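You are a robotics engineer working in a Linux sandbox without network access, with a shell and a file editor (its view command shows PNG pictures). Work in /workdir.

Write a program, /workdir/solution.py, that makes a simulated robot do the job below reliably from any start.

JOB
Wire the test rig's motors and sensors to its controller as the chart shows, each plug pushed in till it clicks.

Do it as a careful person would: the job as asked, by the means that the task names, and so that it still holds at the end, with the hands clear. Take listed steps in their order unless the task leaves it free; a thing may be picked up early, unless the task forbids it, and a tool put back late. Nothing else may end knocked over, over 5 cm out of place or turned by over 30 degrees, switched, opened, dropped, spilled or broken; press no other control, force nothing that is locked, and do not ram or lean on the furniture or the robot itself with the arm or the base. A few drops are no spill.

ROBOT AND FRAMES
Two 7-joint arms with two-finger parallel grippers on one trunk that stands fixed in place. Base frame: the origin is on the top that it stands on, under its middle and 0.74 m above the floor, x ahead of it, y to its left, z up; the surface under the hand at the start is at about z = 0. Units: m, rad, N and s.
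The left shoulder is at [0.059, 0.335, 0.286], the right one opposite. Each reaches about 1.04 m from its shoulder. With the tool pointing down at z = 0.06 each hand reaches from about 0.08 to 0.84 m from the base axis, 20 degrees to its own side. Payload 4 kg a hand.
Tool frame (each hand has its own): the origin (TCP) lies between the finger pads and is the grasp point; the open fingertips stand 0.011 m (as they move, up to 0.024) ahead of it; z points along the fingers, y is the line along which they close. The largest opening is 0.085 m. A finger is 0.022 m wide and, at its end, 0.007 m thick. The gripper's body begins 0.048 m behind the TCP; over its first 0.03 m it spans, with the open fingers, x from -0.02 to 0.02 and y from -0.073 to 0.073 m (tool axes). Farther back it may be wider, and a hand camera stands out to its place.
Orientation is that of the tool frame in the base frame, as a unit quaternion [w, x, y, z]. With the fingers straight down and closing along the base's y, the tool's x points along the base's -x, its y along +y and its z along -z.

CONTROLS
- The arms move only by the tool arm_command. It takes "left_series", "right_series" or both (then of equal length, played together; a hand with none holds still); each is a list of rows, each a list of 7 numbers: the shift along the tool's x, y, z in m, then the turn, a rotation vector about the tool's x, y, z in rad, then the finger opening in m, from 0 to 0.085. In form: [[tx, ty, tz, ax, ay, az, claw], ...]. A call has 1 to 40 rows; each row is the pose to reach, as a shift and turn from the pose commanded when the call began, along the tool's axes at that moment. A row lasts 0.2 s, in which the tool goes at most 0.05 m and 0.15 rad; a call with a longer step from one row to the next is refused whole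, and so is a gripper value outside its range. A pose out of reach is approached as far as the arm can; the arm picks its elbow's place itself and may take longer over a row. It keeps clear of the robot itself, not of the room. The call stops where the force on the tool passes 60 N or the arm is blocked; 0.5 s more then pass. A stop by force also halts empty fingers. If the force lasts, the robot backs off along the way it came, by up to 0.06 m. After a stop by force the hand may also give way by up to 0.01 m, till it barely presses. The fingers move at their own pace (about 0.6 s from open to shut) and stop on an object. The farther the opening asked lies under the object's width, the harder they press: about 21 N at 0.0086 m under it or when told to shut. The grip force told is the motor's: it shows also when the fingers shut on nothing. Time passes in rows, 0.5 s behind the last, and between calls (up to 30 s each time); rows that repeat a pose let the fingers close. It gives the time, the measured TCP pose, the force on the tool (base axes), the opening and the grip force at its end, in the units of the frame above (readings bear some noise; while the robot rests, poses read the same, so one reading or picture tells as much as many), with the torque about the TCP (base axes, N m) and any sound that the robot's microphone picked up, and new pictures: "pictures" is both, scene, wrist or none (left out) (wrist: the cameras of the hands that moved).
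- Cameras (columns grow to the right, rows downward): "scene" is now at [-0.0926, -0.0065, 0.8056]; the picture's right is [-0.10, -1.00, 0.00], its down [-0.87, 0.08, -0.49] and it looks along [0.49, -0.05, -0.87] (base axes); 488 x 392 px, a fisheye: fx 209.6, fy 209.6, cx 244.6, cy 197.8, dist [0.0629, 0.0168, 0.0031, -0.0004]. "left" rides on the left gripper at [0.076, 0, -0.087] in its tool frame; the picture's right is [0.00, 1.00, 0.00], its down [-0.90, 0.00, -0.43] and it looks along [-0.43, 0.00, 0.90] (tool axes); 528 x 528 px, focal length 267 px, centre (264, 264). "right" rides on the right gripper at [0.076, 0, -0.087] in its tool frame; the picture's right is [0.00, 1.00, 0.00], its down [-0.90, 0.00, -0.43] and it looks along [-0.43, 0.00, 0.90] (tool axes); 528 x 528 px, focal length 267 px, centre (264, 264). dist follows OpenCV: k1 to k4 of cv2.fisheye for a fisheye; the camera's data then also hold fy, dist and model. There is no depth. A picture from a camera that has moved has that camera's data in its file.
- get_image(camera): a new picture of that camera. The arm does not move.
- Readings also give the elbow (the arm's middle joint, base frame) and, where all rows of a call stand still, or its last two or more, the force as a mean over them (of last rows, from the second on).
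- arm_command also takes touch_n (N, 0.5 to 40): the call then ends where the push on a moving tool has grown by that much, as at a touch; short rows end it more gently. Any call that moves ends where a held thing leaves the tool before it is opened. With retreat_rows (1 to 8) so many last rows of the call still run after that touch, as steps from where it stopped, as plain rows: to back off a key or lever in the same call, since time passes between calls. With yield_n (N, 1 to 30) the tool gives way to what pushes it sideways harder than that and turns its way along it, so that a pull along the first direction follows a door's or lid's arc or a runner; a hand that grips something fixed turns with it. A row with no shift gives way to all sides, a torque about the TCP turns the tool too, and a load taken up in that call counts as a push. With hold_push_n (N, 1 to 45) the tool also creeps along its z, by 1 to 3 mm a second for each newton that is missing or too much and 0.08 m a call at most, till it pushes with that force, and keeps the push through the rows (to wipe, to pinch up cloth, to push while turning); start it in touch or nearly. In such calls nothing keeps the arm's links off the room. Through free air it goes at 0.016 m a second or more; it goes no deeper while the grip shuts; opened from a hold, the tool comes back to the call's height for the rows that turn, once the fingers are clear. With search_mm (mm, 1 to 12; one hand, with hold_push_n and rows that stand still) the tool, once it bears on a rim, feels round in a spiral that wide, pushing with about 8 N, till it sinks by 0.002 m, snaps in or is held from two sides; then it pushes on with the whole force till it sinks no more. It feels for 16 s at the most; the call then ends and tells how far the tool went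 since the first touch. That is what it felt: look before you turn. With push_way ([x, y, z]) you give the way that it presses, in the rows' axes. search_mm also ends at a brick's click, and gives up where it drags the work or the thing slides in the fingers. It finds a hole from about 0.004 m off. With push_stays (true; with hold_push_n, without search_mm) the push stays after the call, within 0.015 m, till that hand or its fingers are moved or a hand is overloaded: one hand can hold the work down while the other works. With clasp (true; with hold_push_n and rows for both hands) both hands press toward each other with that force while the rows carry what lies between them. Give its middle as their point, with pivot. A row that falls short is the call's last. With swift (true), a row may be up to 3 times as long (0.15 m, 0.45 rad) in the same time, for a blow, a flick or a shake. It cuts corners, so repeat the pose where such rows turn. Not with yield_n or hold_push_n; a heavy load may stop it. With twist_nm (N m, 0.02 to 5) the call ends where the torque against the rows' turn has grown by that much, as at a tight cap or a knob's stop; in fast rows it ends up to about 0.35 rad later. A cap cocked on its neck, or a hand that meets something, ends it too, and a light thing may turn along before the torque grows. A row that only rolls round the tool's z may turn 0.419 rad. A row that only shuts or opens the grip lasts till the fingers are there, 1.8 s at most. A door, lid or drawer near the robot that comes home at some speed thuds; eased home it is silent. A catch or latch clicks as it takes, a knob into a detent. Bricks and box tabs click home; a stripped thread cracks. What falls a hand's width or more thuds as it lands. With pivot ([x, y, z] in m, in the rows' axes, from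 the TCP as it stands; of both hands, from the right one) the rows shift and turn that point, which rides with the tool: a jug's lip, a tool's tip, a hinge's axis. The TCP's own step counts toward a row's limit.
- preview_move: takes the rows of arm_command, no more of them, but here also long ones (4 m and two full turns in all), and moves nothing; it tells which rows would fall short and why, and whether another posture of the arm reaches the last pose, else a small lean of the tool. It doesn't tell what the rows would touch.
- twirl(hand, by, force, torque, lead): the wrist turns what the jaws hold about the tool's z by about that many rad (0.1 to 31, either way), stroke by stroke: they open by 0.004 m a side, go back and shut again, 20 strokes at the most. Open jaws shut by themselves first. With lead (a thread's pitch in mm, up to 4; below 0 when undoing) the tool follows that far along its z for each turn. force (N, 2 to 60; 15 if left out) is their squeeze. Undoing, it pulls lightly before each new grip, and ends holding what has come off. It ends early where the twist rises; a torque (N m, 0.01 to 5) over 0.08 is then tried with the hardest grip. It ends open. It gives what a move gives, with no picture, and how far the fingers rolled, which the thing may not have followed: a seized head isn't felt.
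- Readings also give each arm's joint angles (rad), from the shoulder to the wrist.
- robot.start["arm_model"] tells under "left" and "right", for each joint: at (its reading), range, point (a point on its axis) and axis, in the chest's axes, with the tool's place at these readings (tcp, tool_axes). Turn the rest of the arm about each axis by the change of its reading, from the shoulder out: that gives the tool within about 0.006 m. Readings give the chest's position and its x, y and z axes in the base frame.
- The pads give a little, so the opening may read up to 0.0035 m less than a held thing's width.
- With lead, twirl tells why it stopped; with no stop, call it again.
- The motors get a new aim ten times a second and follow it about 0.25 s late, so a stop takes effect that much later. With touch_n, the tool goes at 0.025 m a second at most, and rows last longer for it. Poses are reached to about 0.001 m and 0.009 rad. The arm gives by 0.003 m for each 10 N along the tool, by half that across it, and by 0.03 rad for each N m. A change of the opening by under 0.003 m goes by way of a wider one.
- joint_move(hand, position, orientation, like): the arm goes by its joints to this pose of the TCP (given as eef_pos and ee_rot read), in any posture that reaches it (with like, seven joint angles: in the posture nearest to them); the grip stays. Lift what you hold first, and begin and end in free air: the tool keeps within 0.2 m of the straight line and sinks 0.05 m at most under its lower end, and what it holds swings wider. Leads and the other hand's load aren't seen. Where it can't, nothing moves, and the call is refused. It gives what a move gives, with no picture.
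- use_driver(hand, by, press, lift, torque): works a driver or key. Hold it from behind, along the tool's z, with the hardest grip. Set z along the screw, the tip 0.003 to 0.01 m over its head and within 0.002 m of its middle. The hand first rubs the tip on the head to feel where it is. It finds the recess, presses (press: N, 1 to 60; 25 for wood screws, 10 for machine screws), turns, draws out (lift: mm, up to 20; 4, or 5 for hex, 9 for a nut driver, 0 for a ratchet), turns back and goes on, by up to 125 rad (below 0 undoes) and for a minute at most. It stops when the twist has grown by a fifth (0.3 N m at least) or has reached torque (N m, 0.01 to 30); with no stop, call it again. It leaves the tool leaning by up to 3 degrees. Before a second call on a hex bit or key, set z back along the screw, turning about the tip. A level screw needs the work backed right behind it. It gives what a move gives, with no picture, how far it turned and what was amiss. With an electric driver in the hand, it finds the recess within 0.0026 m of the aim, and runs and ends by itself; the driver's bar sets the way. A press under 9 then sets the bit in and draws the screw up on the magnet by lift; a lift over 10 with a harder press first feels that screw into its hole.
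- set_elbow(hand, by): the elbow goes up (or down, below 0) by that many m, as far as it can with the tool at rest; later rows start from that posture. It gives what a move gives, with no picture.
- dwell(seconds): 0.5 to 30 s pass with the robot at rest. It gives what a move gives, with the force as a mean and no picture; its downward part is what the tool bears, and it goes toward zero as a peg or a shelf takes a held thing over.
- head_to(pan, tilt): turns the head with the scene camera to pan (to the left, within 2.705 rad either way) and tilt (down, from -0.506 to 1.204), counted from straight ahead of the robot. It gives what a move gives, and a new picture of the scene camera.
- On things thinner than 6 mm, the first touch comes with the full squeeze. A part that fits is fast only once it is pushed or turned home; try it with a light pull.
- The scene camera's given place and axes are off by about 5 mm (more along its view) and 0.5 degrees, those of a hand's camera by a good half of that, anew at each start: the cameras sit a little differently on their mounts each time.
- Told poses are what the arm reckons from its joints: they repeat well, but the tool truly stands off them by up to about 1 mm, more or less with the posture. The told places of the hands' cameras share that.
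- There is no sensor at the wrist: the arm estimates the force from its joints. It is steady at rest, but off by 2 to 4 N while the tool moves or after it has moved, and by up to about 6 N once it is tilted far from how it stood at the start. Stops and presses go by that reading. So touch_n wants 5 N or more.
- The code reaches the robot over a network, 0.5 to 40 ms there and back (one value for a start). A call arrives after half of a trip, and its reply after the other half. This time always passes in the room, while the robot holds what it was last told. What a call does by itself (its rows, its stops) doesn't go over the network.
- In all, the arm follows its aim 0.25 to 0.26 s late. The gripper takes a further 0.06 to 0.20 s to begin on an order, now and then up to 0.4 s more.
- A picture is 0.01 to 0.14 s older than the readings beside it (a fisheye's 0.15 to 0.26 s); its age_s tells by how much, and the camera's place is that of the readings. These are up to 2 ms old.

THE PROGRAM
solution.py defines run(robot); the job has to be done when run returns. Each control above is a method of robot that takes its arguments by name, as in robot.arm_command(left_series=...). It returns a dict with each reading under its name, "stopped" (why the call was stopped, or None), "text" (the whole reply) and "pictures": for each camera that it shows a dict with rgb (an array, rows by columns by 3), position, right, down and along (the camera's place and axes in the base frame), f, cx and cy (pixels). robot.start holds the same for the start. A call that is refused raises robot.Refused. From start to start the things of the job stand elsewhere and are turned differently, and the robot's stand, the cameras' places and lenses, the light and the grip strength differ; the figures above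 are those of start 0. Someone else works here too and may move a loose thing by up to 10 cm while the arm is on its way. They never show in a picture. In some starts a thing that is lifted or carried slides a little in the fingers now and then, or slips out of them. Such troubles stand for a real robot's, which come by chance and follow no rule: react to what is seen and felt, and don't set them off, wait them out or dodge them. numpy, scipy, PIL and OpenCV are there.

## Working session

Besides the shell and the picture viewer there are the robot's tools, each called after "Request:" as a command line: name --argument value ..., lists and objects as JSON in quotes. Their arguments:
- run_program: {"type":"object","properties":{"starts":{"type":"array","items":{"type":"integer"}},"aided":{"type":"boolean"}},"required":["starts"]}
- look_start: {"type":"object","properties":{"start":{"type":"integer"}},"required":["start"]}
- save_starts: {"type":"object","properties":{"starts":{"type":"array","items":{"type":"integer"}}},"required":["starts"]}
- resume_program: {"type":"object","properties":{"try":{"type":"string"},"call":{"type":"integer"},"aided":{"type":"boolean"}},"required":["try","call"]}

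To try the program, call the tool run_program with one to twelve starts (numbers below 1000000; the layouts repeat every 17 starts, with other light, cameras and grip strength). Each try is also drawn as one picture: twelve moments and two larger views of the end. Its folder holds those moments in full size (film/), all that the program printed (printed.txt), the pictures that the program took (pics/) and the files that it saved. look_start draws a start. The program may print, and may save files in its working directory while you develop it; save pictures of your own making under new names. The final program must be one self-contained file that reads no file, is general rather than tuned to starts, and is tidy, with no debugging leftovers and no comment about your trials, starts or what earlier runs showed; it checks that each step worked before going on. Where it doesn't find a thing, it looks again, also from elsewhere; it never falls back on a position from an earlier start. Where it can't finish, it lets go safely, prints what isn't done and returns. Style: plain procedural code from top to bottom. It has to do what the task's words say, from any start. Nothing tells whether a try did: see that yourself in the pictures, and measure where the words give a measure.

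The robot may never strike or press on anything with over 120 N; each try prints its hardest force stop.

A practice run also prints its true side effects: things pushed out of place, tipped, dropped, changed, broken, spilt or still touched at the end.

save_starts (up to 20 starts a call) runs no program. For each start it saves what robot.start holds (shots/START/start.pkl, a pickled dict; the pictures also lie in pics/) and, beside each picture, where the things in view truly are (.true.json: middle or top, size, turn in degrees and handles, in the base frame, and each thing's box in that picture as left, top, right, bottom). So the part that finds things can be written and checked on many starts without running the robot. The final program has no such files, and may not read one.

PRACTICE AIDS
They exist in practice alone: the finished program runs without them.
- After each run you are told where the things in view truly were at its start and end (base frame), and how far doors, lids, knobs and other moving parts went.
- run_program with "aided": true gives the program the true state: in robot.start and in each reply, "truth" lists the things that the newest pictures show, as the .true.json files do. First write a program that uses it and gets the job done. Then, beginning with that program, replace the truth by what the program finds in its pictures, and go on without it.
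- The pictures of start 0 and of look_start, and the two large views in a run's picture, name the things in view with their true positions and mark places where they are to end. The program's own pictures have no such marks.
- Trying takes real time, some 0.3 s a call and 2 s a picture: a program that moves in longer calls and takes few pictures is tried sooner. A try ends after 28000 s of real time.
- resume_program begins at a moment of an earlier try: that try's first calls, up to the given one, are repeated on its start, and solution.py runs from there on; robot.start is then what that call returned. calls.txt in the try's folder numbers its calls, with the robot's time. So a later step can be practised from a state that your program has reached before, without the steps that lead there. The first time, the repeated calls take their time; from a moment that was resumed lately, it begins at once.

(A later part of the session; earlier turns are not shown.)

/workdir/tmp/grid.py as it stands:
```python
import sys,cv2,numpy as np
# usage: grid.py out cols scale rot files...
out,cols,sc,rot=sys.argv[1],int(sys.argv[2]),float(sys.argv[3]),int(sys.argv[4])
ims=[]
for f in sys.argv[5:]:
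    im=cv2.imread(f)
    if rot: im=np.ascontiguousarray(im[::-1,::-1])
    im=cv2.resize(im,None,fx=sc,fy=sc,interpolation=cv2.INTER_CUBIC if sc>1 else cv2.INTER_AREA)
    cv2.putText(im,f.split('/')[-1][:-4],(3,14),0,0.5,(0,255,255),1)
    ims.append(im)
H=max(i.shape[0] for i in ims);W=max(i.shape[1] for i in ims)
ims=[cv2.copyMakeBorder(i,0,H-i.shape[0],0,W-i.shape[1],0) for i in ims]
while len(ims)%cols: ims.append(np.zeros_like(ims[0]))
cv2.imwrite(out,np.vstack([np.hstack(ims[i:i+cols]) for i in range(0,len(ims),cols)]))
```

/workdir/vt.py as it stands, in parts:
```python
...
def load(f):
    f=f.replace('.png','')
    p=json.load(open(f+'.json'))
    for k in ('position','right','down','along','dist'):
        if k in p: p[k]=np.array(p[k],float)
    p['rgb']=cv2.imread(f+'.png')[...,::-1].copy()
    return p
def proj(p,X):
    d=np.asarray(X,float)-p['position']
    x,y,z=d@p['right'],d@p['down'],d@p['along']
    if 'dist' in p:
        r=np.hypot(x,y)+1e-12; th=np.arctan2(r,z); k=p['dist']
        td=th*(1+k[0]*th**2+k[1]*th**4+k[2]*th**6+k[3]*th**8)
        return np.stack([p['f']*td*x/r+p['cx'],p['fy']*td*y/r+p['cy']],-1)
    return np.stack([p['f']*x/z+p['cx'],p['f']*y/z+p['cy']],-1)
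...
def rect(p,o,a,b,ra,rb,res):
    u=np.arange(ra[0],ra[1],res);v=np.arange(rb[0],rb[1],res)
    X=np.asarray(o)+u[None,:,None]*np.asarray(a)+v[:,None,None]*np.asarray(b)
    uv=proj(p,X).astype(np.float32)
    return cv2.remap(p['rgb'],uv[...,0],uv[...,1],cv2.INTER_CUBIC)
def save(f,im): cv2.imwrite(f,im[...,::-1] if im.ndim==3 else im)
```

Request:
run_program --starts '[2,4,7,14]' --aided true

```text
start 2: the program ran to its end; ended at 54 s after 17 calls; force stops 0; side effects: none; picture: runs/005_start2/film.png
truly, at the start (base frame, m): black lead middle [0.252, -0.086, 0.004]; lead plug middle [0.182, 0.122, 0.007], turned 15.0 degrees; lead plug middle [0.304, -0.298, 0.007], turned -165.0 degrees; black lead middle [0.215, 0.078, 0.003]; lead plug middle [0.208, 0.299, 0.007], turned 4.0 degrees; lead plug middle [0.201, -0.142, 0.007], turned 175.0 degrees; black lead middle [0.28, -0.03, 0.004]; lead plug middle [0.267, 0.187, 0.007], turned 14.0 degrees; lead plug middle [0.235, -0.244, 0.007], turned 161.0 degrees; black lead middle [0.304, 0.005, 0.003]; lead plug middle [0.309, 0.227, 0.007], turned -1.0 degrees; lead plug middle [0.298, -0.216, 0.007], turned 179.0 degrees; black lead middle [0.388, 0.148, 0.003]; lead plug middle [0.428, 0.366, 0.007], turned -11.0 degrees; lead plug middle [0.349, -0.07, 0.007], turned 170.0 degrees; test rig middle [0.448, 0.001, 0.045], turned -89.0 degrees
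truly, at the end (base frame, m): black lead middle [0.252, -0.086, 0.004]; lead plug middle [0.182, 0.122, 0.007], turned 15.0 degrees; lead plug middle [0.304, -0.298, 0.007], turned -165.0 degrees; black lead middle [0.215, 0.078, 0.003]; lead plug middle [0.208, 0.299, 0.007], turned 4.0 degrees; lead plug middle [0.201, -0.142, 0.007], turned 175.0 degrees; black lead middle [0.28, -0.03, 0.004]; lead plug middle [0.267, 0.187, 0.007], turned 14.0 degrees; lead plug middle [0.235, -0.244, 0.007], turned 161.0 degrees; black lead middle [0.304, 0.005, 0.003]; lead plug middle [0.298, -0.216, 0.007], turned 179.0 degrees; black lead middle [0.388, 0.148, 0.003]; lead plug middle [0.349, -0.07, 0.007], turned 170.0 degrees; test rig middle [0.448, 0.001, 0.045], turned -89.0 degrees
07]], 'top_z': 0.007}, {'name': 'lead plug', 'centre': [0.182, 0.122, 0.007], 'size': [0.015, 0.013, 0.047], 'yaw': 15.0, 'tilt': 90, 'foot_top_z': [0.0, 0.013]}, {'name': 'lead plug', 'centre': [0.304, -0.298, 0.007], 'size': [0.015, 0.013, 0.047], 'yaw': -165.0, 'tilt': 90, 'foot_top_z': [0.0, 0.013]}, {'name': 'black lead', 'centre': [0.215, 0.078, 0.003], 'corners': [[0.209, 0.277, 0.007], [0.203, -0.121, 0.007], [0.203, -0.121, 0.007], [0.209, 0.277, 0.007]], 'top_z': 0.007}, {'name': 'lead plug', 'centre': [0.208, 0.299, 0.007], 'size': [0.015, 0.013, 0.047], 'yaw': 4.0, 'tilt': 90, 'foot_top_z': [0.0, 0.013]}, {'name': 'lead plug', 'centre': [0.201, -0.142, 0.007], 'size': [0.015, 0.013, 0.047], 'yaw': 175.0, 'tilt': 90, 'foot_top_z': [0.0, 0.013]}, {'name': 'black lead', 'centre': [0.28, -0.03, 0.004], 'corners': [[0.242, -0.224, 0.007], [0.242, -0.224, 0.007], [0.272, 0.167, 0.007], [0.272, 0.167, 0.007]], 'top_z': 0.007}, {'name': 'lead plug', 'centre': [0.267, 0.187, 0.007], 'size':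 [0.015, 0.013, 0.047], 'yaw': 14.0, 'tilt': 90, 'foot_top_z': [0.0, 0.013]}, {'name': 'lead plug', 'centre': [0.235, -0.244, 0.007], 'size': [0.015, 0.013, 0.047], 'yaw': 161.0, 'tilt': 90, 'foot_top_z': [0.0, 0.013]}, {'name': 'black lead', 'centre': [0.304, 0.005, 0.003], 'corners': [[0.308, 0.206, 0.007], [0.298, -0.195, 0.007], [0.298, -0.195, 0.007], [0.308, 0.206, 0.007]], 'top_z': 0.007}, {'name': 'lead plug', 'centre': [0.309, 0.227, 0.007], 'size': [0.015, 0.013, 0.047], 'yaw': -1.0, 'tilt': 90, 'foot_top_z': [0.0, 0.013]}, {'name': 'lead plug', 'centre': [0.298, -0.216, 0.007], 'size': [0.015, 0.013, 0.047], 'yaw': 179.0, 'tilt': 90, 'foot_top_z': [0.0, 0.013]}, {'name': 'black lead', 'centre': [0.388, 0.148, 0.003], 'corners': [[0.353, -0.049, 0.007], [0.353, -0.049, 0.007], [0.423, 0.345, 0.006], [0.423, 0.345, 0.006]], 'top_z': 0.007}, {'name': 'lead plug', 'centre': [0.428, 0.366, 0.007], 'size': [0.015, 0.013, 0.047], 'yaw': -11.0, 'tilt': 92, 'foot_top_z': [0.0, 0.014]}, {'name': 'lead plug', 'centre': [0.349, -0.07, 0.007], 'size': [0.015, 0.013, 0.047], 'yaw': 170.0, 'tilt': 90, 'foot_top_z': [0.0, 0.013]}, {'name': 'test rig', 'centre': [0.448, 0.001, 0.045], 'size': [0.62, 0.12, 0.086], 'yaw': -89.0, 'tilt': 0, 'foot_top_z': [0.0, 0.089]}]}
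cross t 54.4 p [ 0.2187 -0.2013  0.1298] yaw -90.2 q [0.82, 0.944, -0.951, 1.337, -2.379, -1.241, -0.236] el [0.2959, 0.0881, 0.5369] F [1.5, 0.0, -0.5] gap 0.0259 0.1
real 69.42757749557495 1798050032.7542686

start 4: the program ran to its end; ended at 53 s after 17 calls; force stops 0; side effects: none; picture: runs/005_start4/film.png
truly, at the start (base frame, m): black lead middle [0.136, 0.151, 0.003]; lead plug middle [0.145, -0.07, 0.007], turned -178.0 degrees; black lead middle [0.191, 0.169, 0.003]; lead plug middle [0.192, -0.052, 0.007], turned -180.0 degrees; black lead middle [0.231, 0.056, 0.003]; lead plug middle [0.21, 0.277, 0.007], turned 6.0 degrees; lead plug middle [0.256, -0.164, 0.007], turned -171.0 degrees; black lead middle [0.248, 0.147, 0.003]; lead plug middle [0.237, 0.369, 0.007], turned 2.0 degrees; lead plug middle [0.269, -0.073, 0.007], turned -170.0 degrees; black lead middle [0.304, 0.088, 0.003]; lead plug middle [0.304, 0.31, 0.007], turned 0.0 degrees; lead plug middle [0.303, -0.133, 0.007], turned 180.0 degrees; wiring chart middle [0.582, 0.056, 0.133], turned -92.0 degrees; test rig middle [0.393, 0.102, 0.043], turned -90.0 degrees; cleaning caddy middle [0.33, 0.585, 0.023], turned -90.0 degrees
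truly, at the end (base frame, m): black lead middle [0.136, 0.151, 0.003]; lead plug middle [0.145, -0.07, 0.007], turned -178.0 degrees; black lead middle [0.191, 0.169, 0.003]; lead plug middle [0.189, 0.391, 0.007], turned 0.0 degrees; lead plug middle [0.192, -0.052, 0.007], turned -180.0 degrees; black lead middle [0.231, 0.056, 0.003]; lead plug middle [0.21, 0.277, 0.007], turned 6.0 degrees; lead plug middle [0.256, -0.164, 0.007], turned -171.0 degrees; black lead middle [0.248, 0.147, 0.003]; lead plug middle [0.269, -0.073, 0.007], turned -170.0 degrees; black lead middle [0.304, 0.088, 0.003]; lead plug middle [0.303, -0.133, 0.007], turned 180.0 degrees; test rig middle [0.393, 0.102, 0.043], turned -90.0 degrees; wiring chart middle [0.582, 0.056, 0.133], turned -92.0 degrees
07]], 'top_z': 0.007}, {'name': 'lead plug', 'centre': [0.145, -0.07, 0.007], 'size': [0.015, 0.013, 0.047], 'yaw': -178.0, 'tilt': 90, 'foot_top_z': [0.0, 0.013]}, {'name': 'black lead', 'centre': [0.191, 0.169, 0.003], 'corners': [[0.189, 0.369, 0.007], [0.192, -0.031, 0.007], [0.192, -0.031, 0.007], [0.189, 0.369, 0.007]], 'top_z': 0.007}, {'name': 'lead plug', 'centre': [0.189, 0.391, 0.007], 'size': [0.015, 0.013, 0.047], 'yaw': 0.0, 'tilt': 90, 'foot_top_z': [0.0, 0.013]}, {'name': 'lead plug', 'centre': [0.192, -0.052, 0.007], 'size': [0.015, 0.013, 0.047], 'yaw': -180.0, 'tilt': 90, 'foot_top_z': [0.0, 0.013]}, {'name': 'black lead', 'centre': [0.231, 0.056, 0.003], 'corners': [[0.212, 0.255, 0.007], [0.253, -0.143, 0.007], [0.253, -0.143, 0.007], [0.212, 0.255, 0.007]], 'top_z': 0.007}, {'name': 'lead plug', 'centre': [0.21, 0.277, 0.007], 'size': [0.015, 0.013, 0.047], 'yaw': 6.0, 'tilt': 90, 'foot_top_z': [0.0, 0.013]}, {'name': 'lead plug', 'centre': [0.256, -0.164, 0.007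], 'size': [0.015, 0.013, 0.047], 'yaw': -171.0, 'tilt': 90, 'foot_top_z': [0.0, 0.013]}, {'name': 'black lead', 'centre': [0.248, 0.147, 0.003], 'corners': [[0.238, 0.347, 0.007], [0.265, -0.052, 0.007], [0.265, -0.052, 0.007], [0.238, 0.347, 0.007]], 'top_z': 0.007}, {'name': 'lead plug', 'centre': [0.237, 0.369, 0.007], 'size': [0.015, 0.013, 0.047], 'yaw': 2.0, 'tilt': 90, 'foot_top_z': [0.0, 0.013]}, {'name': 'lead plug', 'centre': [0.269, -0.073, 0.007], 'size': [0.015, 0.013, 0.047], 'yaw': -170.0, 'tilt': 90, 'foot_top_z': [0.0, 0.013]}, {'name': 'black lead', 'centre': [0.304, 0.088, 0.003], 'corners': [[0.304, 0.288, 0.007], [0.303, -0.112, 0.007], [0.303, -0.112, 0.007], [0.304, 0.288, 0.007]], 'top_z': 0.007}, {'name': 'lead plug', 'centre': [0.304, 0.31, 0.007], 'size': [0.015, 0.013, 0.047], 'yaw': 0.0, 'tilt': 90, 'foot_top_z': [0.0, 0.013]}, {'name': 'lead plug', 'centre': [0.303, -0.133, 0.007], 'size': [0.015, 0.013, 0.047], 'yaw': 180.0, 'tilt': 90, 'foot_top_z': [0.0, 0.013]}, {'name': 'test rig', 'centre': [0.393, 0.102, 0.043], 'size': [0.62, 0.12, 0.086], 'yaw': -90.0, 'tilt': 0, 'foot_top_z': [0.0, 0.086]}, {'name': 'wiring chart', 'centre': [0.582, 0.056, 0.133], 'size': [0.42, 0.178, 0.265], 'yaw': -92.0, 'tilt': 0, 'foot_top_z': [0.0, 0.265]}]}
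cross t 52.6 p [ 0.2204 -0.1998  0.1287] yaw -90.3 q [0.791, 0.991, -1.045, 1.332, -2.295, -1.295, -0.281] el [0.3109, 0.088, 0.5211] F [-2.1, 0.1, 2.4] gap 0.0255 0.1
real 73.43999743461609 1798050036.6554582

start 7: the program ran to its end; ended at 52 s after 17 calls; force stops 0; side effects: none; picture: runs/005_start7/film.png
truly, at the start (base frame, m): black lead middle [0.122, -0.147, 0.003]; lead plug middle [0.079, 0.068, 0.007], turned 6.0 degrees; black lead middle [0.162, -0.004, 0.004]; lead plug middle [0.216, 0.21, 0.007], turned -14.0 degrees; black lead middle [0.219, -0.183, 0.004]; lead plug middle [0.235, 0.037, 0.007], turned -2.0 degrees; lead plug middle [0.214, -0.403, 0.007], turned 178.0 degrees; black lead middle [0.219, -0.097, 0.003]; lead plug middle [0.21, 0.123, 0.007], turned 2.0 degrees; lead plug middle [0.24, -0.317, 0.007], turned -177.0 degrees; black lead middle [0.291, -0.147, 0.003]; lead plug middle [0.294, 0.074, 0.007], turned -1.0 degrees; lead plug middle [0.289, -0.369, 0.007], turned 179.0 degrees; test rig middle [0.391, -0.095, 0.043], turned -90.0 degrees; wiring chart middle [0.582, -0.175, 0.133], turned -90.0 degrees
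truly, at the end (base frame, m): black lead middle [0.122, -0.147, 0.003]; lead plug middle [0.079, 0.068, 0.007], turned 6.0 degrees; black lead middle [0.162, -0.004, 0.004]; lead plug middle [0.094, -0.215, 0.007], turned 157.0 degrees; black lead middle [0.219, -0.183, 0.004]; lead plug middle [0.214, -0.403, 0.007], turned 178.0 degrees; black lead middle [0.219, -0.097, 0.003]; lead plug middle [0.21, 0.123, 0.007], turned 2.0 degrees; lead plug middle [0.24, -0.317, 0.007], turned -177.0 degrees; black lead middle [0.291, -0.147, 0.003]; lead plug middle [0.289, -0.369, 0.007], turned 179.0 degrees; test rig middle [0.391, -0.095, 0.043], turned -90.0 degrees; wiring chart middle [0.582, -0.175, 0.133], turned -90.0 degrees
07]], 'top_z': 0.007}, {'name': 'lead plug', 'centre': [0.079, 0.068, 0.007], 'size': [0.015, 0.013, 0.047], 'yaw': 6.0, 'tilt': 90, 'foot_top_z': [0.0, 0.013]}, {'name': 'lead plug', 'centre': [0.169, -0.362, 0.007], 'size': [0.015, 0.013, 0.047], 'yaw': -171.0, 'tilt': 90, 'foot_top_z': [0.0, 0.013]}, {'name': 'black lead', 'centre': [0.162, -0.004, 0.004], 'corners': [[0.102, -0.195, 0.008], [0.102, -0.195, 0.008], [0.211, 0.19, 0.007], [0.211, 0.19, 0.007]], 'top_z': 0.009}, {'name': 'lead plug', 'centre': [0.216, 0.21, 0.007], 'size': [0.015, 0.013, 0.047], 'yaw': -14.0, 'tilt': 90, 'foot_top_z': [0.0, 0.013]}, {'name': 'lead plug', 'centre': [0.094, -0.215, 0.007], 'size': [0.015, 0.013, 0.047], 'yaw': 157.0, 'tilt': 88, 'foot_top_z': [0.0, 0.014]}, {'name': 'black lead', 'centre': [0.219, -0.183, 0.004], 'corners': [[0.214, -0.381, 0.007], [0.214, -0.381, 0.007], [0.234, 0.015, 0.007], [0.234, 0.015, 0.007]], 'top_z': 0.007}, {'name': 'lead plug', 'centre': [0.235, 0.037, 0.007], 'size': [0.015, 0.013, 0.047], 'yaw': -2.0, 'tilt': 90,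 'foot_top_z': [0.0, 0.013]}, {'name': 'lead plug', 'centre': [0.214, -0.403, 0.007], 'size': [0.015, 0.013, 0.047], 'yaw': 178.0, 'tilt': 90, 'foot_top_z': [0.0, 0.013]}, {'name': 'black lead', 'centre': [0.219, -0.097, 0.003], 'corners': [[0.211, 0.102, 0.007], [0.239, -0.295, 0.007], [0.239, -0.295, 0.007], [0.211, 0.102, 0.007]], 'top_z': 0.007}, {'name': 'lead plug', 'centre': [0.21, 0.123, 0.007], 'size': [0.015, 0.013, 0.047], 'yaw': 2.0, 'tilt': 90, 'foot_top_z': [0.0, 0.013]}, {'name': 'lead plug', 'centre': [0.24, -0.317, 0.007], 'size': [0.015, 0.013, 0.047], 'yaw': -177.0, 'tilt': 90, 'foot_top_z': [0.0, 0.013]}, {'name': 'black lead', 'centre': [0.291, -0.147, 0.003], 'corners': [[0.293, 0.053, 0.007], [0.289, -0.347, 0.007], [0.289, -0.347, 0.007], [0.293, 0.053, 0.007]], 'top_z': 0.007}, {'name': 'lead plug', 'centre': [0.294, 0.074, 0.007], 'size': [0.015, 0.013, 0.047], 'yaw': -1.0, 'tilt': 90, 'foot_top_z': [0.0, 0.013]}, {'name': 'lead plug', 'centre': [0.289, -0.369, 0.007], 'size': [0.015, 0.013, 0.047], 'yaw': 179.0, 'tilt': 90, 'foot_top_z': [0.0, 0.013]}, {'name': 'test rig', 'centre': [0.391, -0.095, 0.043], 'size': [0.62, 0.12, 0.086], 'yaw': -90.0, 'tilt': 0, 'foot_top_z': [0.0, 0.086]}]}
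cross t 51.6 p [ 0.2219 -0.2005  0.1302] yaw -89.6 q [0.826, 0.935, -0.934, 1.339, -2.382, -1.236, -0.241] el [0.293, 0.0889, 0.539] F [-1.1, -1.6, -0.4] gap 0.0264 0.1
real 70.20928192138672 1798050036.4252

start 14: the program ran to its end; ended at 51 s after 17 calls; force stops 0; side effects: none; picture: runs/005_start14/film.png
truly, at the start (base frame, m): black lead middle [0.155, -0.022, 0.003]; lead plug middle [0.129, 0.198, 0.007], turned 7.0 degrees; lead plug middle [0.18, -0.242, 0.007], turned -173.0 degrees; black lead middle [0.243, 0.04, 0.003]; lead plug middle [0.248, 0.261, 0.007], turned -1.0 degrees; lead plug middle [0.239, -0.181, 0.007], turned 179.0 degrees; black lead middle [0.318, -0.141, 0.004]; lead plug middle [0.372, 0.073, 0.007], turned -21.0 degrees; lead plug middle [0.291, -0.36, 0.007], turned 175.0 degrees; black lead middle [0.315, -0.168, 0.003]; lead plug middle [0.31, 0.044, 0.007], turned -18.0 degrees; lead plug middle [0.346, -0.383, 0.007], turned -179.0 degrees; black lead middle [0.347, -0.033, 0.003]; lead plug middle [0.364, 0.187, 0.007], turned -12.0 degrees; lead plug middle [0.325, -0.252, 0.007], turned 169.0 degrees; test rig middle [0.464, 0.003, 0.043], turned -90.0 degrees
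truly, at the end (base frame, m): black lead middle [0.155, -0.022, 0.003]; lead plug middle [0.129, 0.198, 0.007], turned 7.0 degrees; lead plug middle [0.18, -0.242, 0.007], turned -173.0 degrees; black lead middle [0.243, 0.04, 0.003]; lead plug middle [0.248, 0.261, 0.007], turned -1.0 degrees; lead plug middle [0.239, -0.181, 0.007], turned 179.0 degrees; black lead middle [0.318, -0.141, 0.004]; black lead middle [0.315, -0.168, 0.003]; black lead middle [0.347, -0.033, 0.003]; lead plug middle [0.325, -0.252, 0.007], turned 169.0 degrees; test rig middle [0.464, 0.003, 0.043], turned -90.0 degrees
007]], 'top_z': 0.007}, {'name': 'lead plug', 'centre': [0.129, 0.198, 0.007], 'size': [0.015, 0.013, 0.047], 'yaw': 7.0, 'tilt': 90, 'foot_top_z': [0.0, 0.013]}, {'name': 'lead plug', 'centre': [0.18, -0.242, 0.007], 'size': [0.015, 0.013, 0.047], 'yaw': -173.0, 'tilt': 90, 'foot_top_z': [0.0, 0.013]}, {'name': 'black lead', 'centre': [0.243, 0.04, 0.003], 'corners': [[0.239, -0.16, 0.007], [0.239, -0.16, 0.007], [0.247, 0.24, 0.007], [0.247, 0.24, 0.007]], 'top_z': 0.007}, {'name': 'lead plug', 'centre': [0.248, 0.261, 0.007], 'size': [0.015, 0.013, 0.047], 'yaw': -1.0, 'tilt': 90, 'foot_top_z': [0.0, 0.013]}, {'name': 'lead plug', 'centre': [0.239, -0.181, 0.007], 'size': [0.015, 0.013, 0.047], 'yaw': 179.0, 'tilt': 90, 'foot_top_z': [0.0, 0.013]}, {'name': 'black lead', 'centre': [0.318, -0.141, 0.004], 'corners': [[0.293, -0.338, 0.007], [0.293, -0.338, 0.007], [0.365, 0.053, 0.007], [0.365, 0.053, 0.007]], 'top_z': 0.008}, {'name': 'lead plug', 'centre': [0.372, 0.073, 0.007], 'size': [0.015, 0.013, 0.047], 'yaw': -21.0, 'tilt': 89, 'foot_top_z': [0.0, 0.014]}, {'name': 'lead plug', 'centre': [0.291, -0.36, 0.007], 'size': [0.015, 0.013, 0.047], 'yaw': 175.0, 'tilt':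 90, 'foot_top_z': [0.0, 0.013]}, {'name': 'black lead', 'centre': [0.315, -0.168, 0.003], 'corners': [[0.303, 0.024, 0.007], [0.346, -0.362, 0.007], [0.346, -0.362, 0.007], [0.303, 0.024, 0.007]], 'top_z': 0.007}, {'name': 'lead plug', 'centre': [0.31, 0.044, 0.007], 'size': [0.015, 0.013, 0.047], 'yaw': -18.0, 'tilt': 90, 'foot_top_z': [0.0, 0.013]}, {'name': 'lead plug', 'centre': [0.346, -0.383, 0.007], 'size': [0.015, 0.013, 0.047], 'yaw': -179.0, 'tilt': 90, 'foot_top_z': [0.0, 0.013]}, {'name': 'black lead', 'centre': [0.347, -0.033, 0.003], 'corners': [[0.329, -0.231, 0.007], [0.329, -0.231, 0.007], [0.359, 0.166, 0.007], [0.359, 0.166, 0.007]], 'top_z': 0.007}, {'name': 'lead plug', 'centre': [0.364, 0.187, 0.007], 'size': [0.015, 0.013, 0.047], 'yaw': -12.0, 'tilt': 90, 'foot_top_z': [0.0, 0.013]}, {'name': 'lead plug', 'centre': [0.325, -0.252, 0.007], 'size': [0.015, 0.013, 0.047], 'yaw': 169.0, 'tilt': 90, 'foot_top_z': [0.0, 0.013]}, {'name': 'test rig', 'centre': [0.464, 0.003, 0.043], 'size': [0.62, 0.12, 0.086], 'yaw': -90.0, 'tilt': 0, 'foot_top_z': [0.0, 0.086]}]}
cross t 50.7 p [ 0.2191 -0.2007  0.1302] yaw -89.7 q [0.82, 0.939, -0.942, 1.339, -2.388, -1.234, -0.236] el [0.2951, 0.089, 0.5381] F [0.1, 1.8, -0.4] gap 0.0256 0.1
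real 73.91746759414673 1798050036.6344965
```

```bash
cd /workdir; ls runs; grep -H "^wall\|^real" runs/00[5-8]*/printed.txt; cat runs/006*/printed.txt | cut -c1-900
```

```text
002_start0
003_start0
004_start0
005_start14
005_start2
005_start4
005_start7
runs/005_start14/printed.txt:wall 1798049962.7170296
runs/005_start14/printed.txt:real 73.91746759414673 1798050036.6344965
runs/005_start2/printed.txt:wall 1798049963.326692
runs/005_start2/printed.txt:real 69.42757749557495 1798050032.7542686
runs/005_start4/printed.txt:wall 1798049963.215461
runs/005_start4/printed.txt:real 73.43999743461609 1798050036.6554582
runs/005_start7/printed.txt:wall 1798049966.215918
runs/005_start7/printed.txt:real 70.20928192138672 1798050036.4252cat: 'runs/006*/printed.txt': No such file or directory
```

```bash
cd /workdir; sed -e "s/, 'truth.*//" -e 's/ F \[.*//' runs/005_start7/printed.txt | cut -c1-700; P=runs/005_start7/pics; ls $P | grep png | tr '\n' ' '; python3 tmp/grid.py tmp/a.png 3 1 1 $(ls $P/*_right.png | tail -n +2)
```

```text
wall 1798049966.215918
flipL t 13.8 p [0.4494 0.2501 0.3997] yaw -0.2 q [-0.351, 0.279, -0.771, 1.316, -2.95, -1.625, -0.387] el [0.162, 0.375, 0.692]
flipR t 23.8 p [ 0.3601 -0.0995  0.2797] yaw 0.1 q [0.096, 0.271, -0.714, 1.707, -2.95, -1.234, -0.853] el [0.1689, -0.3259, 0.6919]
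over t 24.8 p [ 0.3597 -0.1459  0.2802] yaw 0.1 q [-0.045, 0.199, -0.7, 1.78, -3.014, -1.213, -0.688] el [0.1389, -0.34, 0.6989]
chart t 26.3 p [ 0.5003 -0.0947  0.3599] yaw -0.1 q [0.138, 0.326, -0.651, 1.408, -2.723, -1.265, -0.829] el [0.1909, -0.3191, 0.6859]
rig t 29.0 p [ 0.2815 -0.1501  0.1296] yaw -0.0 q [0.623, 0.201, -0.436, 2.489, -2.175, -0.48, -1.916] el [0.129, -0.2879, 0.6989]
rig t 30.7 p [0.2826 0.0255 0.1302] yaw -0.1 q [0.885, 0.494, -0.497, 2.023, -2.281, -0.785, -1.983] el [0.189, -0.1822, 0.658]
over2 t 32.2 p [0.2995 0.0247 0.3007] yaw 0.2 q [0.365, 0.433, -0.918, 1.508, -2.791, -1.367, -1.306] el [0.223, -0.276, 0.6699]
PREVIEW 0.8s {'stopped': None, 'text': 'right hand would fall short: row 4 (row 4: joint 4 at its end (1 is at the shoulder); short by 0.089 m and 0.0 rad; no clear posture reaches the last pose from here; it does with the tool turned by [0.524, 0.0, 0.0] rad about the base axes)', 'right hand would fall short': 'row 4 (row 4: joint 4 at its end (1 is at the shoulder); short by 0.089 m and 0.0 rad; no clear posture reaches the last pose from here; it does with the tool turned by [0.524, 0.0, 0.0] rad about the base axes)'
cross t 35.2 p [0.2194 0.2    0.1292] yaw 89.8 q [0.791, 0.986, -1.045, 1.339, -2.295, -1.288, -0.291] el [0.311, -0.0891, 0.522]
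park t 39.2 p [ 0.5006 -0.2809  0.4511] yaw -0.1 q [-0.754, 0.25, -1.196, 1.312, -2.791, -1.454, -0.393] el [0.125, -0.404, 0.6951]
over t 42.2 p [ 0.3625 -0.045   0.2798] yaw 0.1 q [0.438, 0.545, -0.768, 1.37, -2.765, -1.374, -1.206] el [0.2569, 0.246, 0.6479]
rig t 43.9 p [0.2821 0.0248 0.1302] yaw 0.1 q [0.887, 0.394, -0.407, 2.168, -2.3, -0.674, -1.95] el [0.1653, 0.2101, 0.675]
rig t 45.6 p [ 0.281  -0.215   0.1283] yaw 0.2 q [1.136, 0.822, -0.428, 1.351, -2.388, -1.108, -1.815] el [0.194, 0.0549, 0.5739]
over2 t 47.9 p [ 0.2998 -0.2151  0.3002] yaw -0.3 q [0.934, 0.799, -0.634, 0.791, -2.704, -1.649, -1.365] el [0.243, 0.093, 0.582]
PREVIEW 1.5s {'stopped': None, 'text': 'left hand would fall short: row 4 (row 4: joint 4 at its end (1 is at the shoulder); short by 0.089 m and 0.0 rad; no clear posture reaches the last pose from here; it does with the tool turned by [-0.524, 0.0, 0.0] rad about the base axes)', 'left hand would fall short': 'row 4 (row 4: joint 4 at its end (1 is at the shoulder); short by 0.089 m and 0.0 rad; no clear posture reaches the last pose from here; it does with the tool turned by [-0.524, 0.0, 0.0] rad about the base axes)'
cross t 51.6 p [ 0.2219 -0.2005  0.1302] yaw -89.6 q [0.826, 0.935, -0.934, 1.339, -2.382, -1.236, -0.241] el [0.293, 0.0889, 0.539]
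real 70.20928192138672 1798050036.4252
000_left.png 000_right.png 000_scene.png 001_scene.png 006_right.png 007_right.png 008_right.png 010_right.png 011_right.png 013_right.png 016_left.png 018_left.png 019_left.png 020_left.png 023_left.png 
```

View /workdir/tmp/a.png

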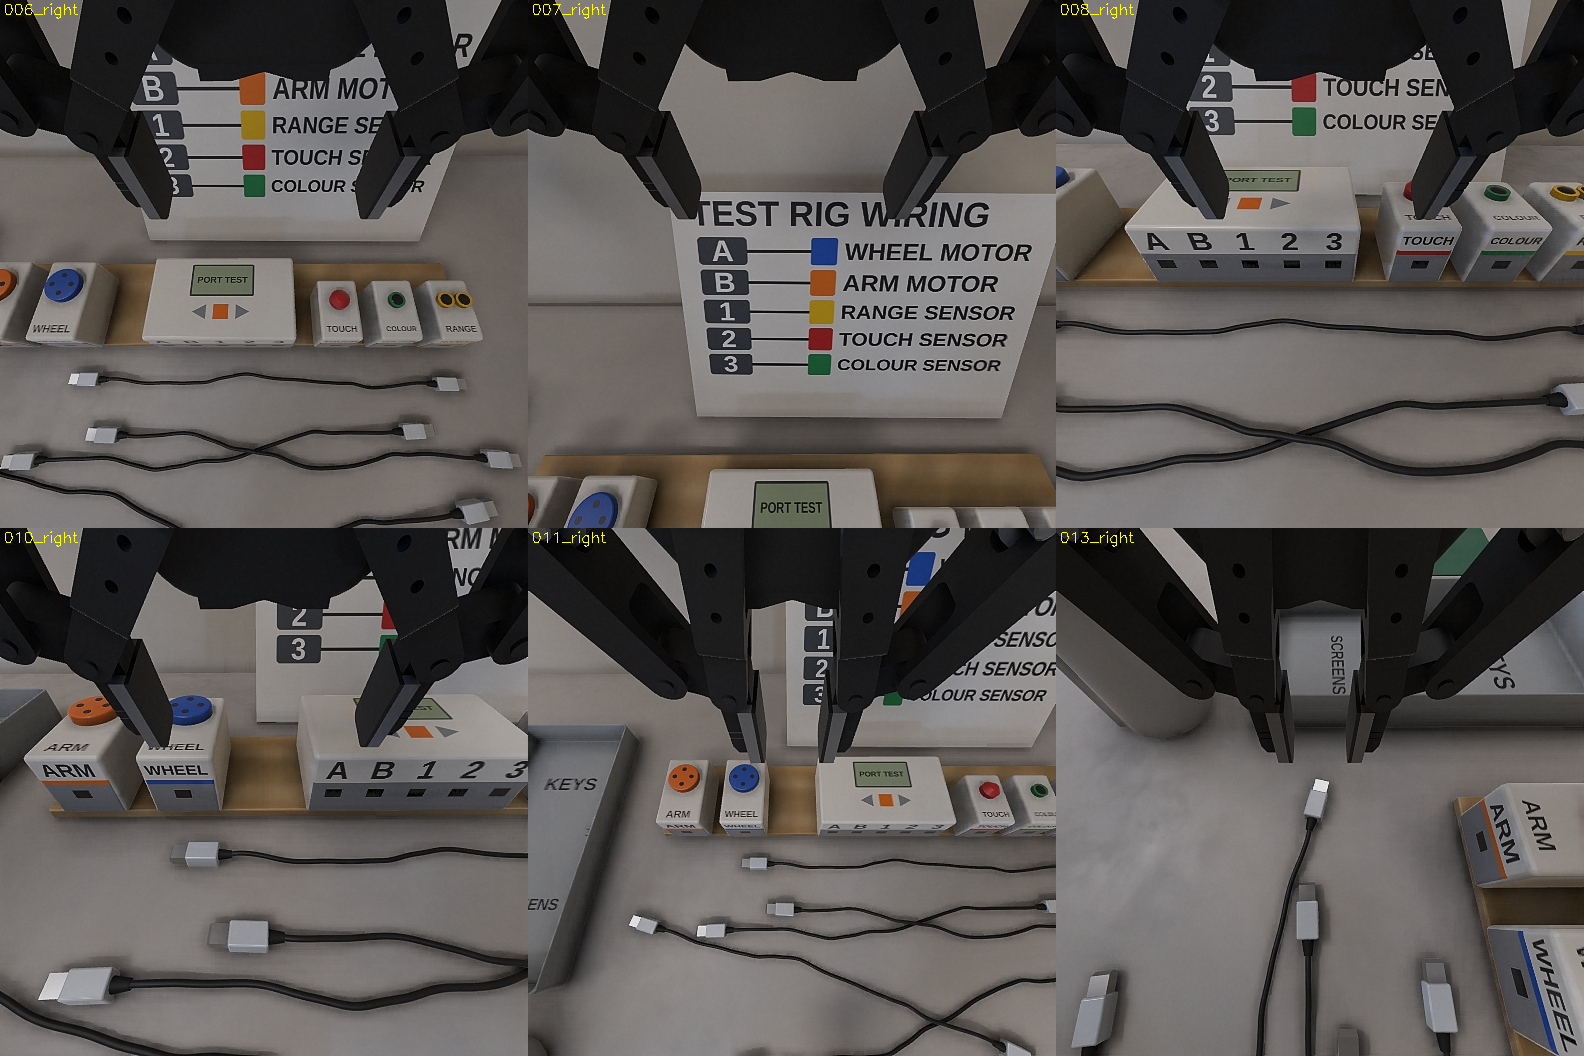

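```bash
cd /workdir; python3 - <<'E'
from vt import *
import glob
rows=[]
for s,n in ((2,'016_left'),(4,'011_right'),(14,'016_left'),(14,'011_right')):
    fs=sorted(glob.glob(f'runs/005_start{s}/pics/*_{n[4:]}.png'))
    f=fs[1] if 'left' in n else fs[5]
    p=load(f)
    im=rect(p,[0,p['position'][1],0.01],[0,-1,0],[-1,0,0],(-0.4,0.4),(-0.48,-0.10),0.001)
    L=np.log(im.astype(np.float32)+8)
    ch=cv2.GaussianBlur(L[...,2]-L[...,0],(0,0),1.5)
    ch=ch-np.median(ch[im.sum(2)>100])
    rows.append(np.hstack([im,np.repeat(np.clip(100+ch*800,0,255).astype(np.uint8)[...,None],3,2)]))
save('tmp/a.png',np.vstack(rows))
E
```

```text
(no output)
```

View /workdir/tmp/a.png

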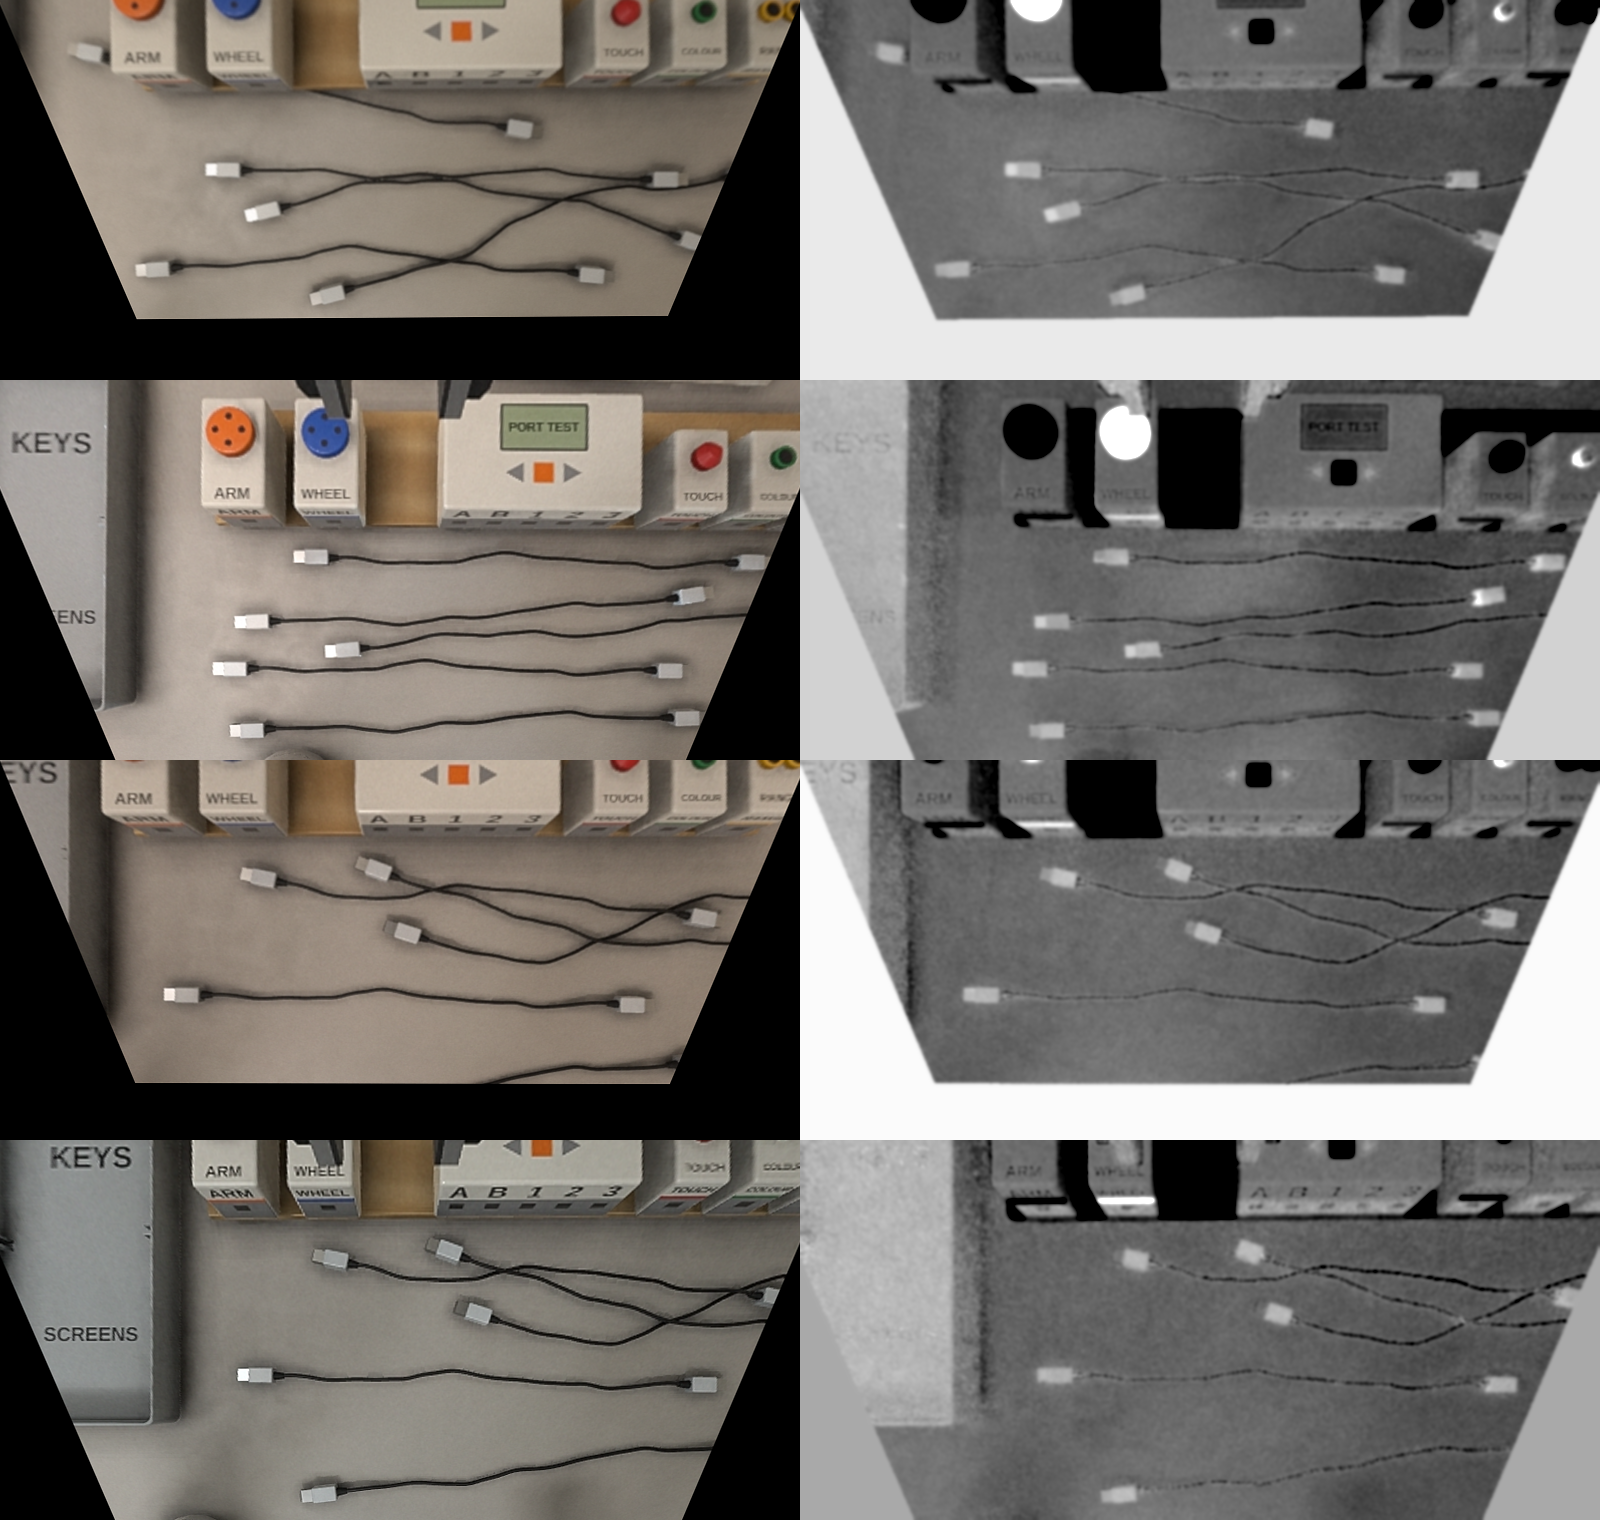

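```bash
cd /workdir; python3 - <<'E'
from vt import *
P='runs/003_start0/pics/'
ims=[]
for n in ('011','012','013','014','015'):
    im=load(P+n+'_right')['rgb'][::-1,::-1][125:270,224:304]
    im=(255*(im/160.).clip(0,1)**0.7).astype(np.uint8)
    ims.append(cv2.resize(im,None,fx=4,fy=4,interpolation=cv2.INTER_CUBIC))
a=np.hstack(ims)
ims=[]
for s,h in ((0,'right'),(0,'left'),(5,'left'),(9,'right')):
    im=load(f'shots/{s}/pics/000_{h}')['rgb'][::-1,::-1][125:240,100:200]
    im=(255*(im/160.).clip(0,1)**0.7).astype(np.uint8)
    ims.append(cv2.resize(im,None,fx=4,fy=4,interpolation=cv2.INTER_CUBIC))
save('tmp/a.png',np.vstack([a,np.hstack(ims)]))
E
```

```text
(no output)
```

View /workdir/tmp/a.png

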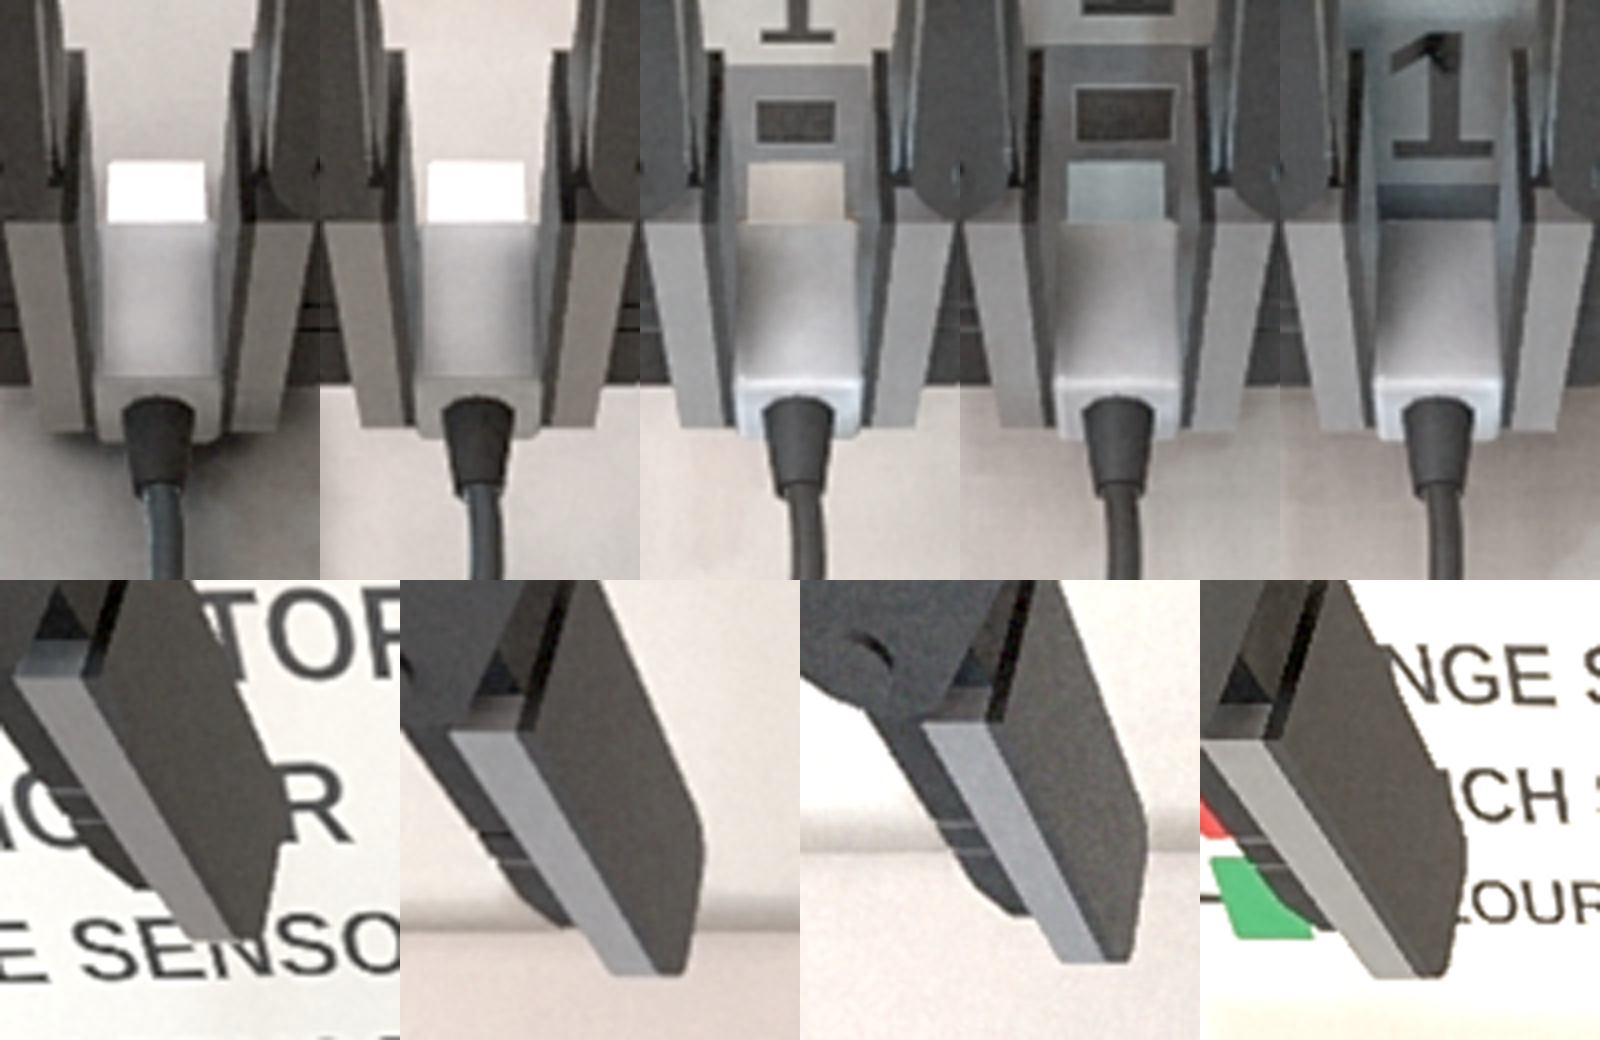

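```bash
cd /workdir; cat > tmp/cal.py <<'E'
import sys; sys.path.insert(0,'/workdir')
from vt import *
import pickle,glob
from scipy.spatial.transform import Rotation as Rot
from scipy.optimize import minimize
from scipy.ndimage import map_coordinates
np.set_printoptions(precision=4,suppress=True,linewidth=200)
for s in range(17):
    st=pickle.load(open(f'/workdir/shots/{s}/start.pkl','rb'))
    for h in ('left','right'):
        p=st['pictures'][h]; w,x,y,z=st[h+'_ee_rot']; R=Rot.from_quat([x,y,z,w]).as_matrix()
        if s<4: print(s,h,R.T@(p['position']-st[h+'_eef_pos']),R.T@p['along'],p['f'],p['cx'],p['cy'])
def lines(g):
    P=[];O=[]
    for s in (-1,1):
        for t in np.linspace(0,1,10):
            P.append([-0.011,s*g/2,-0.018+0.026*t]);O.append([0,-s,0])
            P.append([-0.009+0.016*t,s*g/2,0.011]);O.append([0,-s,0])
            P.append([0.011,s*(g/2+0.002+0.005*t),0.011]);O.append([0,0,1])
    return np.array(P),np.array(O,float)
cam=dict(position=np.array([0.0757,0,-0.0872]),right=np.array([0,1.,0]),down=np.array([-0.9022,0,-0.4314]),along=np.array([-0.4314,0,0.9022]),f=267,cx=264,cy=264)
def calib(ims):
    G=np.max([im.astype(np.float32).mean(2) for im in ims],0)
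    G=cv2.GaussianBlur(np.minimum(G,np.percentile(G[:250],50)),(0,0),0.7)
    P,O=lines(0.085)
    def sc(d,w):
        X=P[None]-d[:,None]
        a=proj(cam,X+O*w)-0.5;b=proj(cam,X-O*w)-0.5
        v=map_coordinates(G,[a[...,1],a[...,0]],order=1)-map_coordinates(G,[b[...,1],b[...,0]],order=1)
        return np.sqrt(np.clip(v,0,None)).mean(1)
    d=np.zeros(3)
    for step,n,w in ((0.001,8,0.0012),(0.0003,4,0.0006),(0.0001,4,0.0005)):
        g=np.stack(np.meshgrid(*[np.arange(-n,n+1)*step]*3),-1).reshape(-1,3)+d
        v=sc(g,w); d=g[v.argmax()]
    return d,v.max()
if __name__=='__main__':
  for s in (2,4,7,14):
    for h in ('left','right'):
        fs=sorted(glob.glob(f'/workdir/runs/005_start{s}/pics/*_{h}.png'))[:-2]
        ims=[load(f)['rgb'] for f in fs]
        print(s,h,calib(ims),calib(ims[1:2]),calib(ims[:1]))
  D=[]
  for s in range(17):
    for h in ('left','right'):
        D.append(calib([load(f'/workdir/shots/{s}/pics/000_{h}')['rgb']])[0])
  D=np.array(D);print(D.mean(0),D.std(0),abs(D).max(0))
E
python3 tmp/cal.py
```

```text
0 left [ 0.0757  0.0005 -0.0872] [-0.4314 -0.0013  0.9022] 267.0 264.0 264.0
0 right [ 0.076   0.001  -0.0869] [-0.4318 -0.0011  0.902 ] 267.0 264.0 264.0
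1 left [ 0.077   0.0004 -0.0867] [-0.431  -0.0006  0.9023] 267.0 264.0 264.0
1 right [ 0.0774 -0.0002 -0.0871] [-0.43   -0.0003  0.9029] 267.0 264.0 264.0
2 left [ 0.0757 -0.0005 -0.0875] [-0.4311 -0.0022  0.9023] 267.0 264.0 264.0
2 right [ 0.0749  0.0004 -0.0867] [-0.4301 -0.0028  0.9028] 267.0 264.0 264.0
3 left [ 0.0775 -0.0001 -0.0879] [-0.4301 -0.0001  0.9028] 267.0 264.0 264.0
3 right [ 0.0772 -0.0011 -0.087 ] [-0.4299 -0.0003  0.9029] 267.0 264.0 264.0
2 left (array([ 0.0024,  0.0002, -0.0017]), np.float32(5.9802217)) (array([ 0.0016,  0.0003, -0.0021]), np.float32(5.1230097)) (array([ 0.0022,  0.0002, -0.0014]), np.float32(4.841348))
2 right (array([-0.0002,  0.0012,  0.0052]), np.float32(6.347527)) (array([-0.0016,  0.0012,  0.0039]), np.float32(5.2988553)) (array([-0.0002,  0.0012,  0.0052]), np.float32(4.6442065))
4 left (array([ 0.0018, -0.0004,  0.0045]), np.float32(6.1899695)) (array([ 0.0018, -0.0003,  0.0045]), np.float32(5.4783053)) (array([ 0.0015, -0.0005,  0.0043]), np.float32(5.0948873))
4 right (array([ 0.0022, -0.0015, -0.003 ]), np.float32(6.2098823)) (array([ 0.0025, -0.0016, -0.0034]), np.float32(5.2903876)) (array([ 0.002 , -0.0016, -0.0027]), np.float32(4.2541428))
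7 left (array([0.0001, 0.0005, 0.0069]), np.float32(6.404187)) (array([-0.0016,  0.0003,  0.006 ]), np.float32(5.414544)) (array([-0.0014,  0.0003,  0.0062]), np.float32(6.004849))
7 right (array([0.0031, 0.    , 0.0012]), np.float32(6.0600996)) (array([0.0043, 0.0002, 0.    ]), np.float32(4.780058)) (array([0.0025, 0.0001, 0.0005]), np.float32(5.4401317))
14 left (array([ 0.0011, -0.0002,  0.0047]), np.float32(5.643873)) (array([-0.0007,  0.    ,  0.0034]), np.float32(5.999359)) (array([-0.0004,  0.    ,  0.0038]), np.float32(5.8666043))
14 right (array([ 0.0009, -0.003 ,  0.0032]), np.float32(5.9912386)) (array([-0.0012, -0.0031,  0.0018]), np.float32(5.3369894)) (array([-0.0004, -0.0032,  0.0026]), np.float32(5.4057794))
[0.0014 0.0001 0.0021] [0.0018 0.0018 0.0027] [0.0058 0.0057 0.0082]
```

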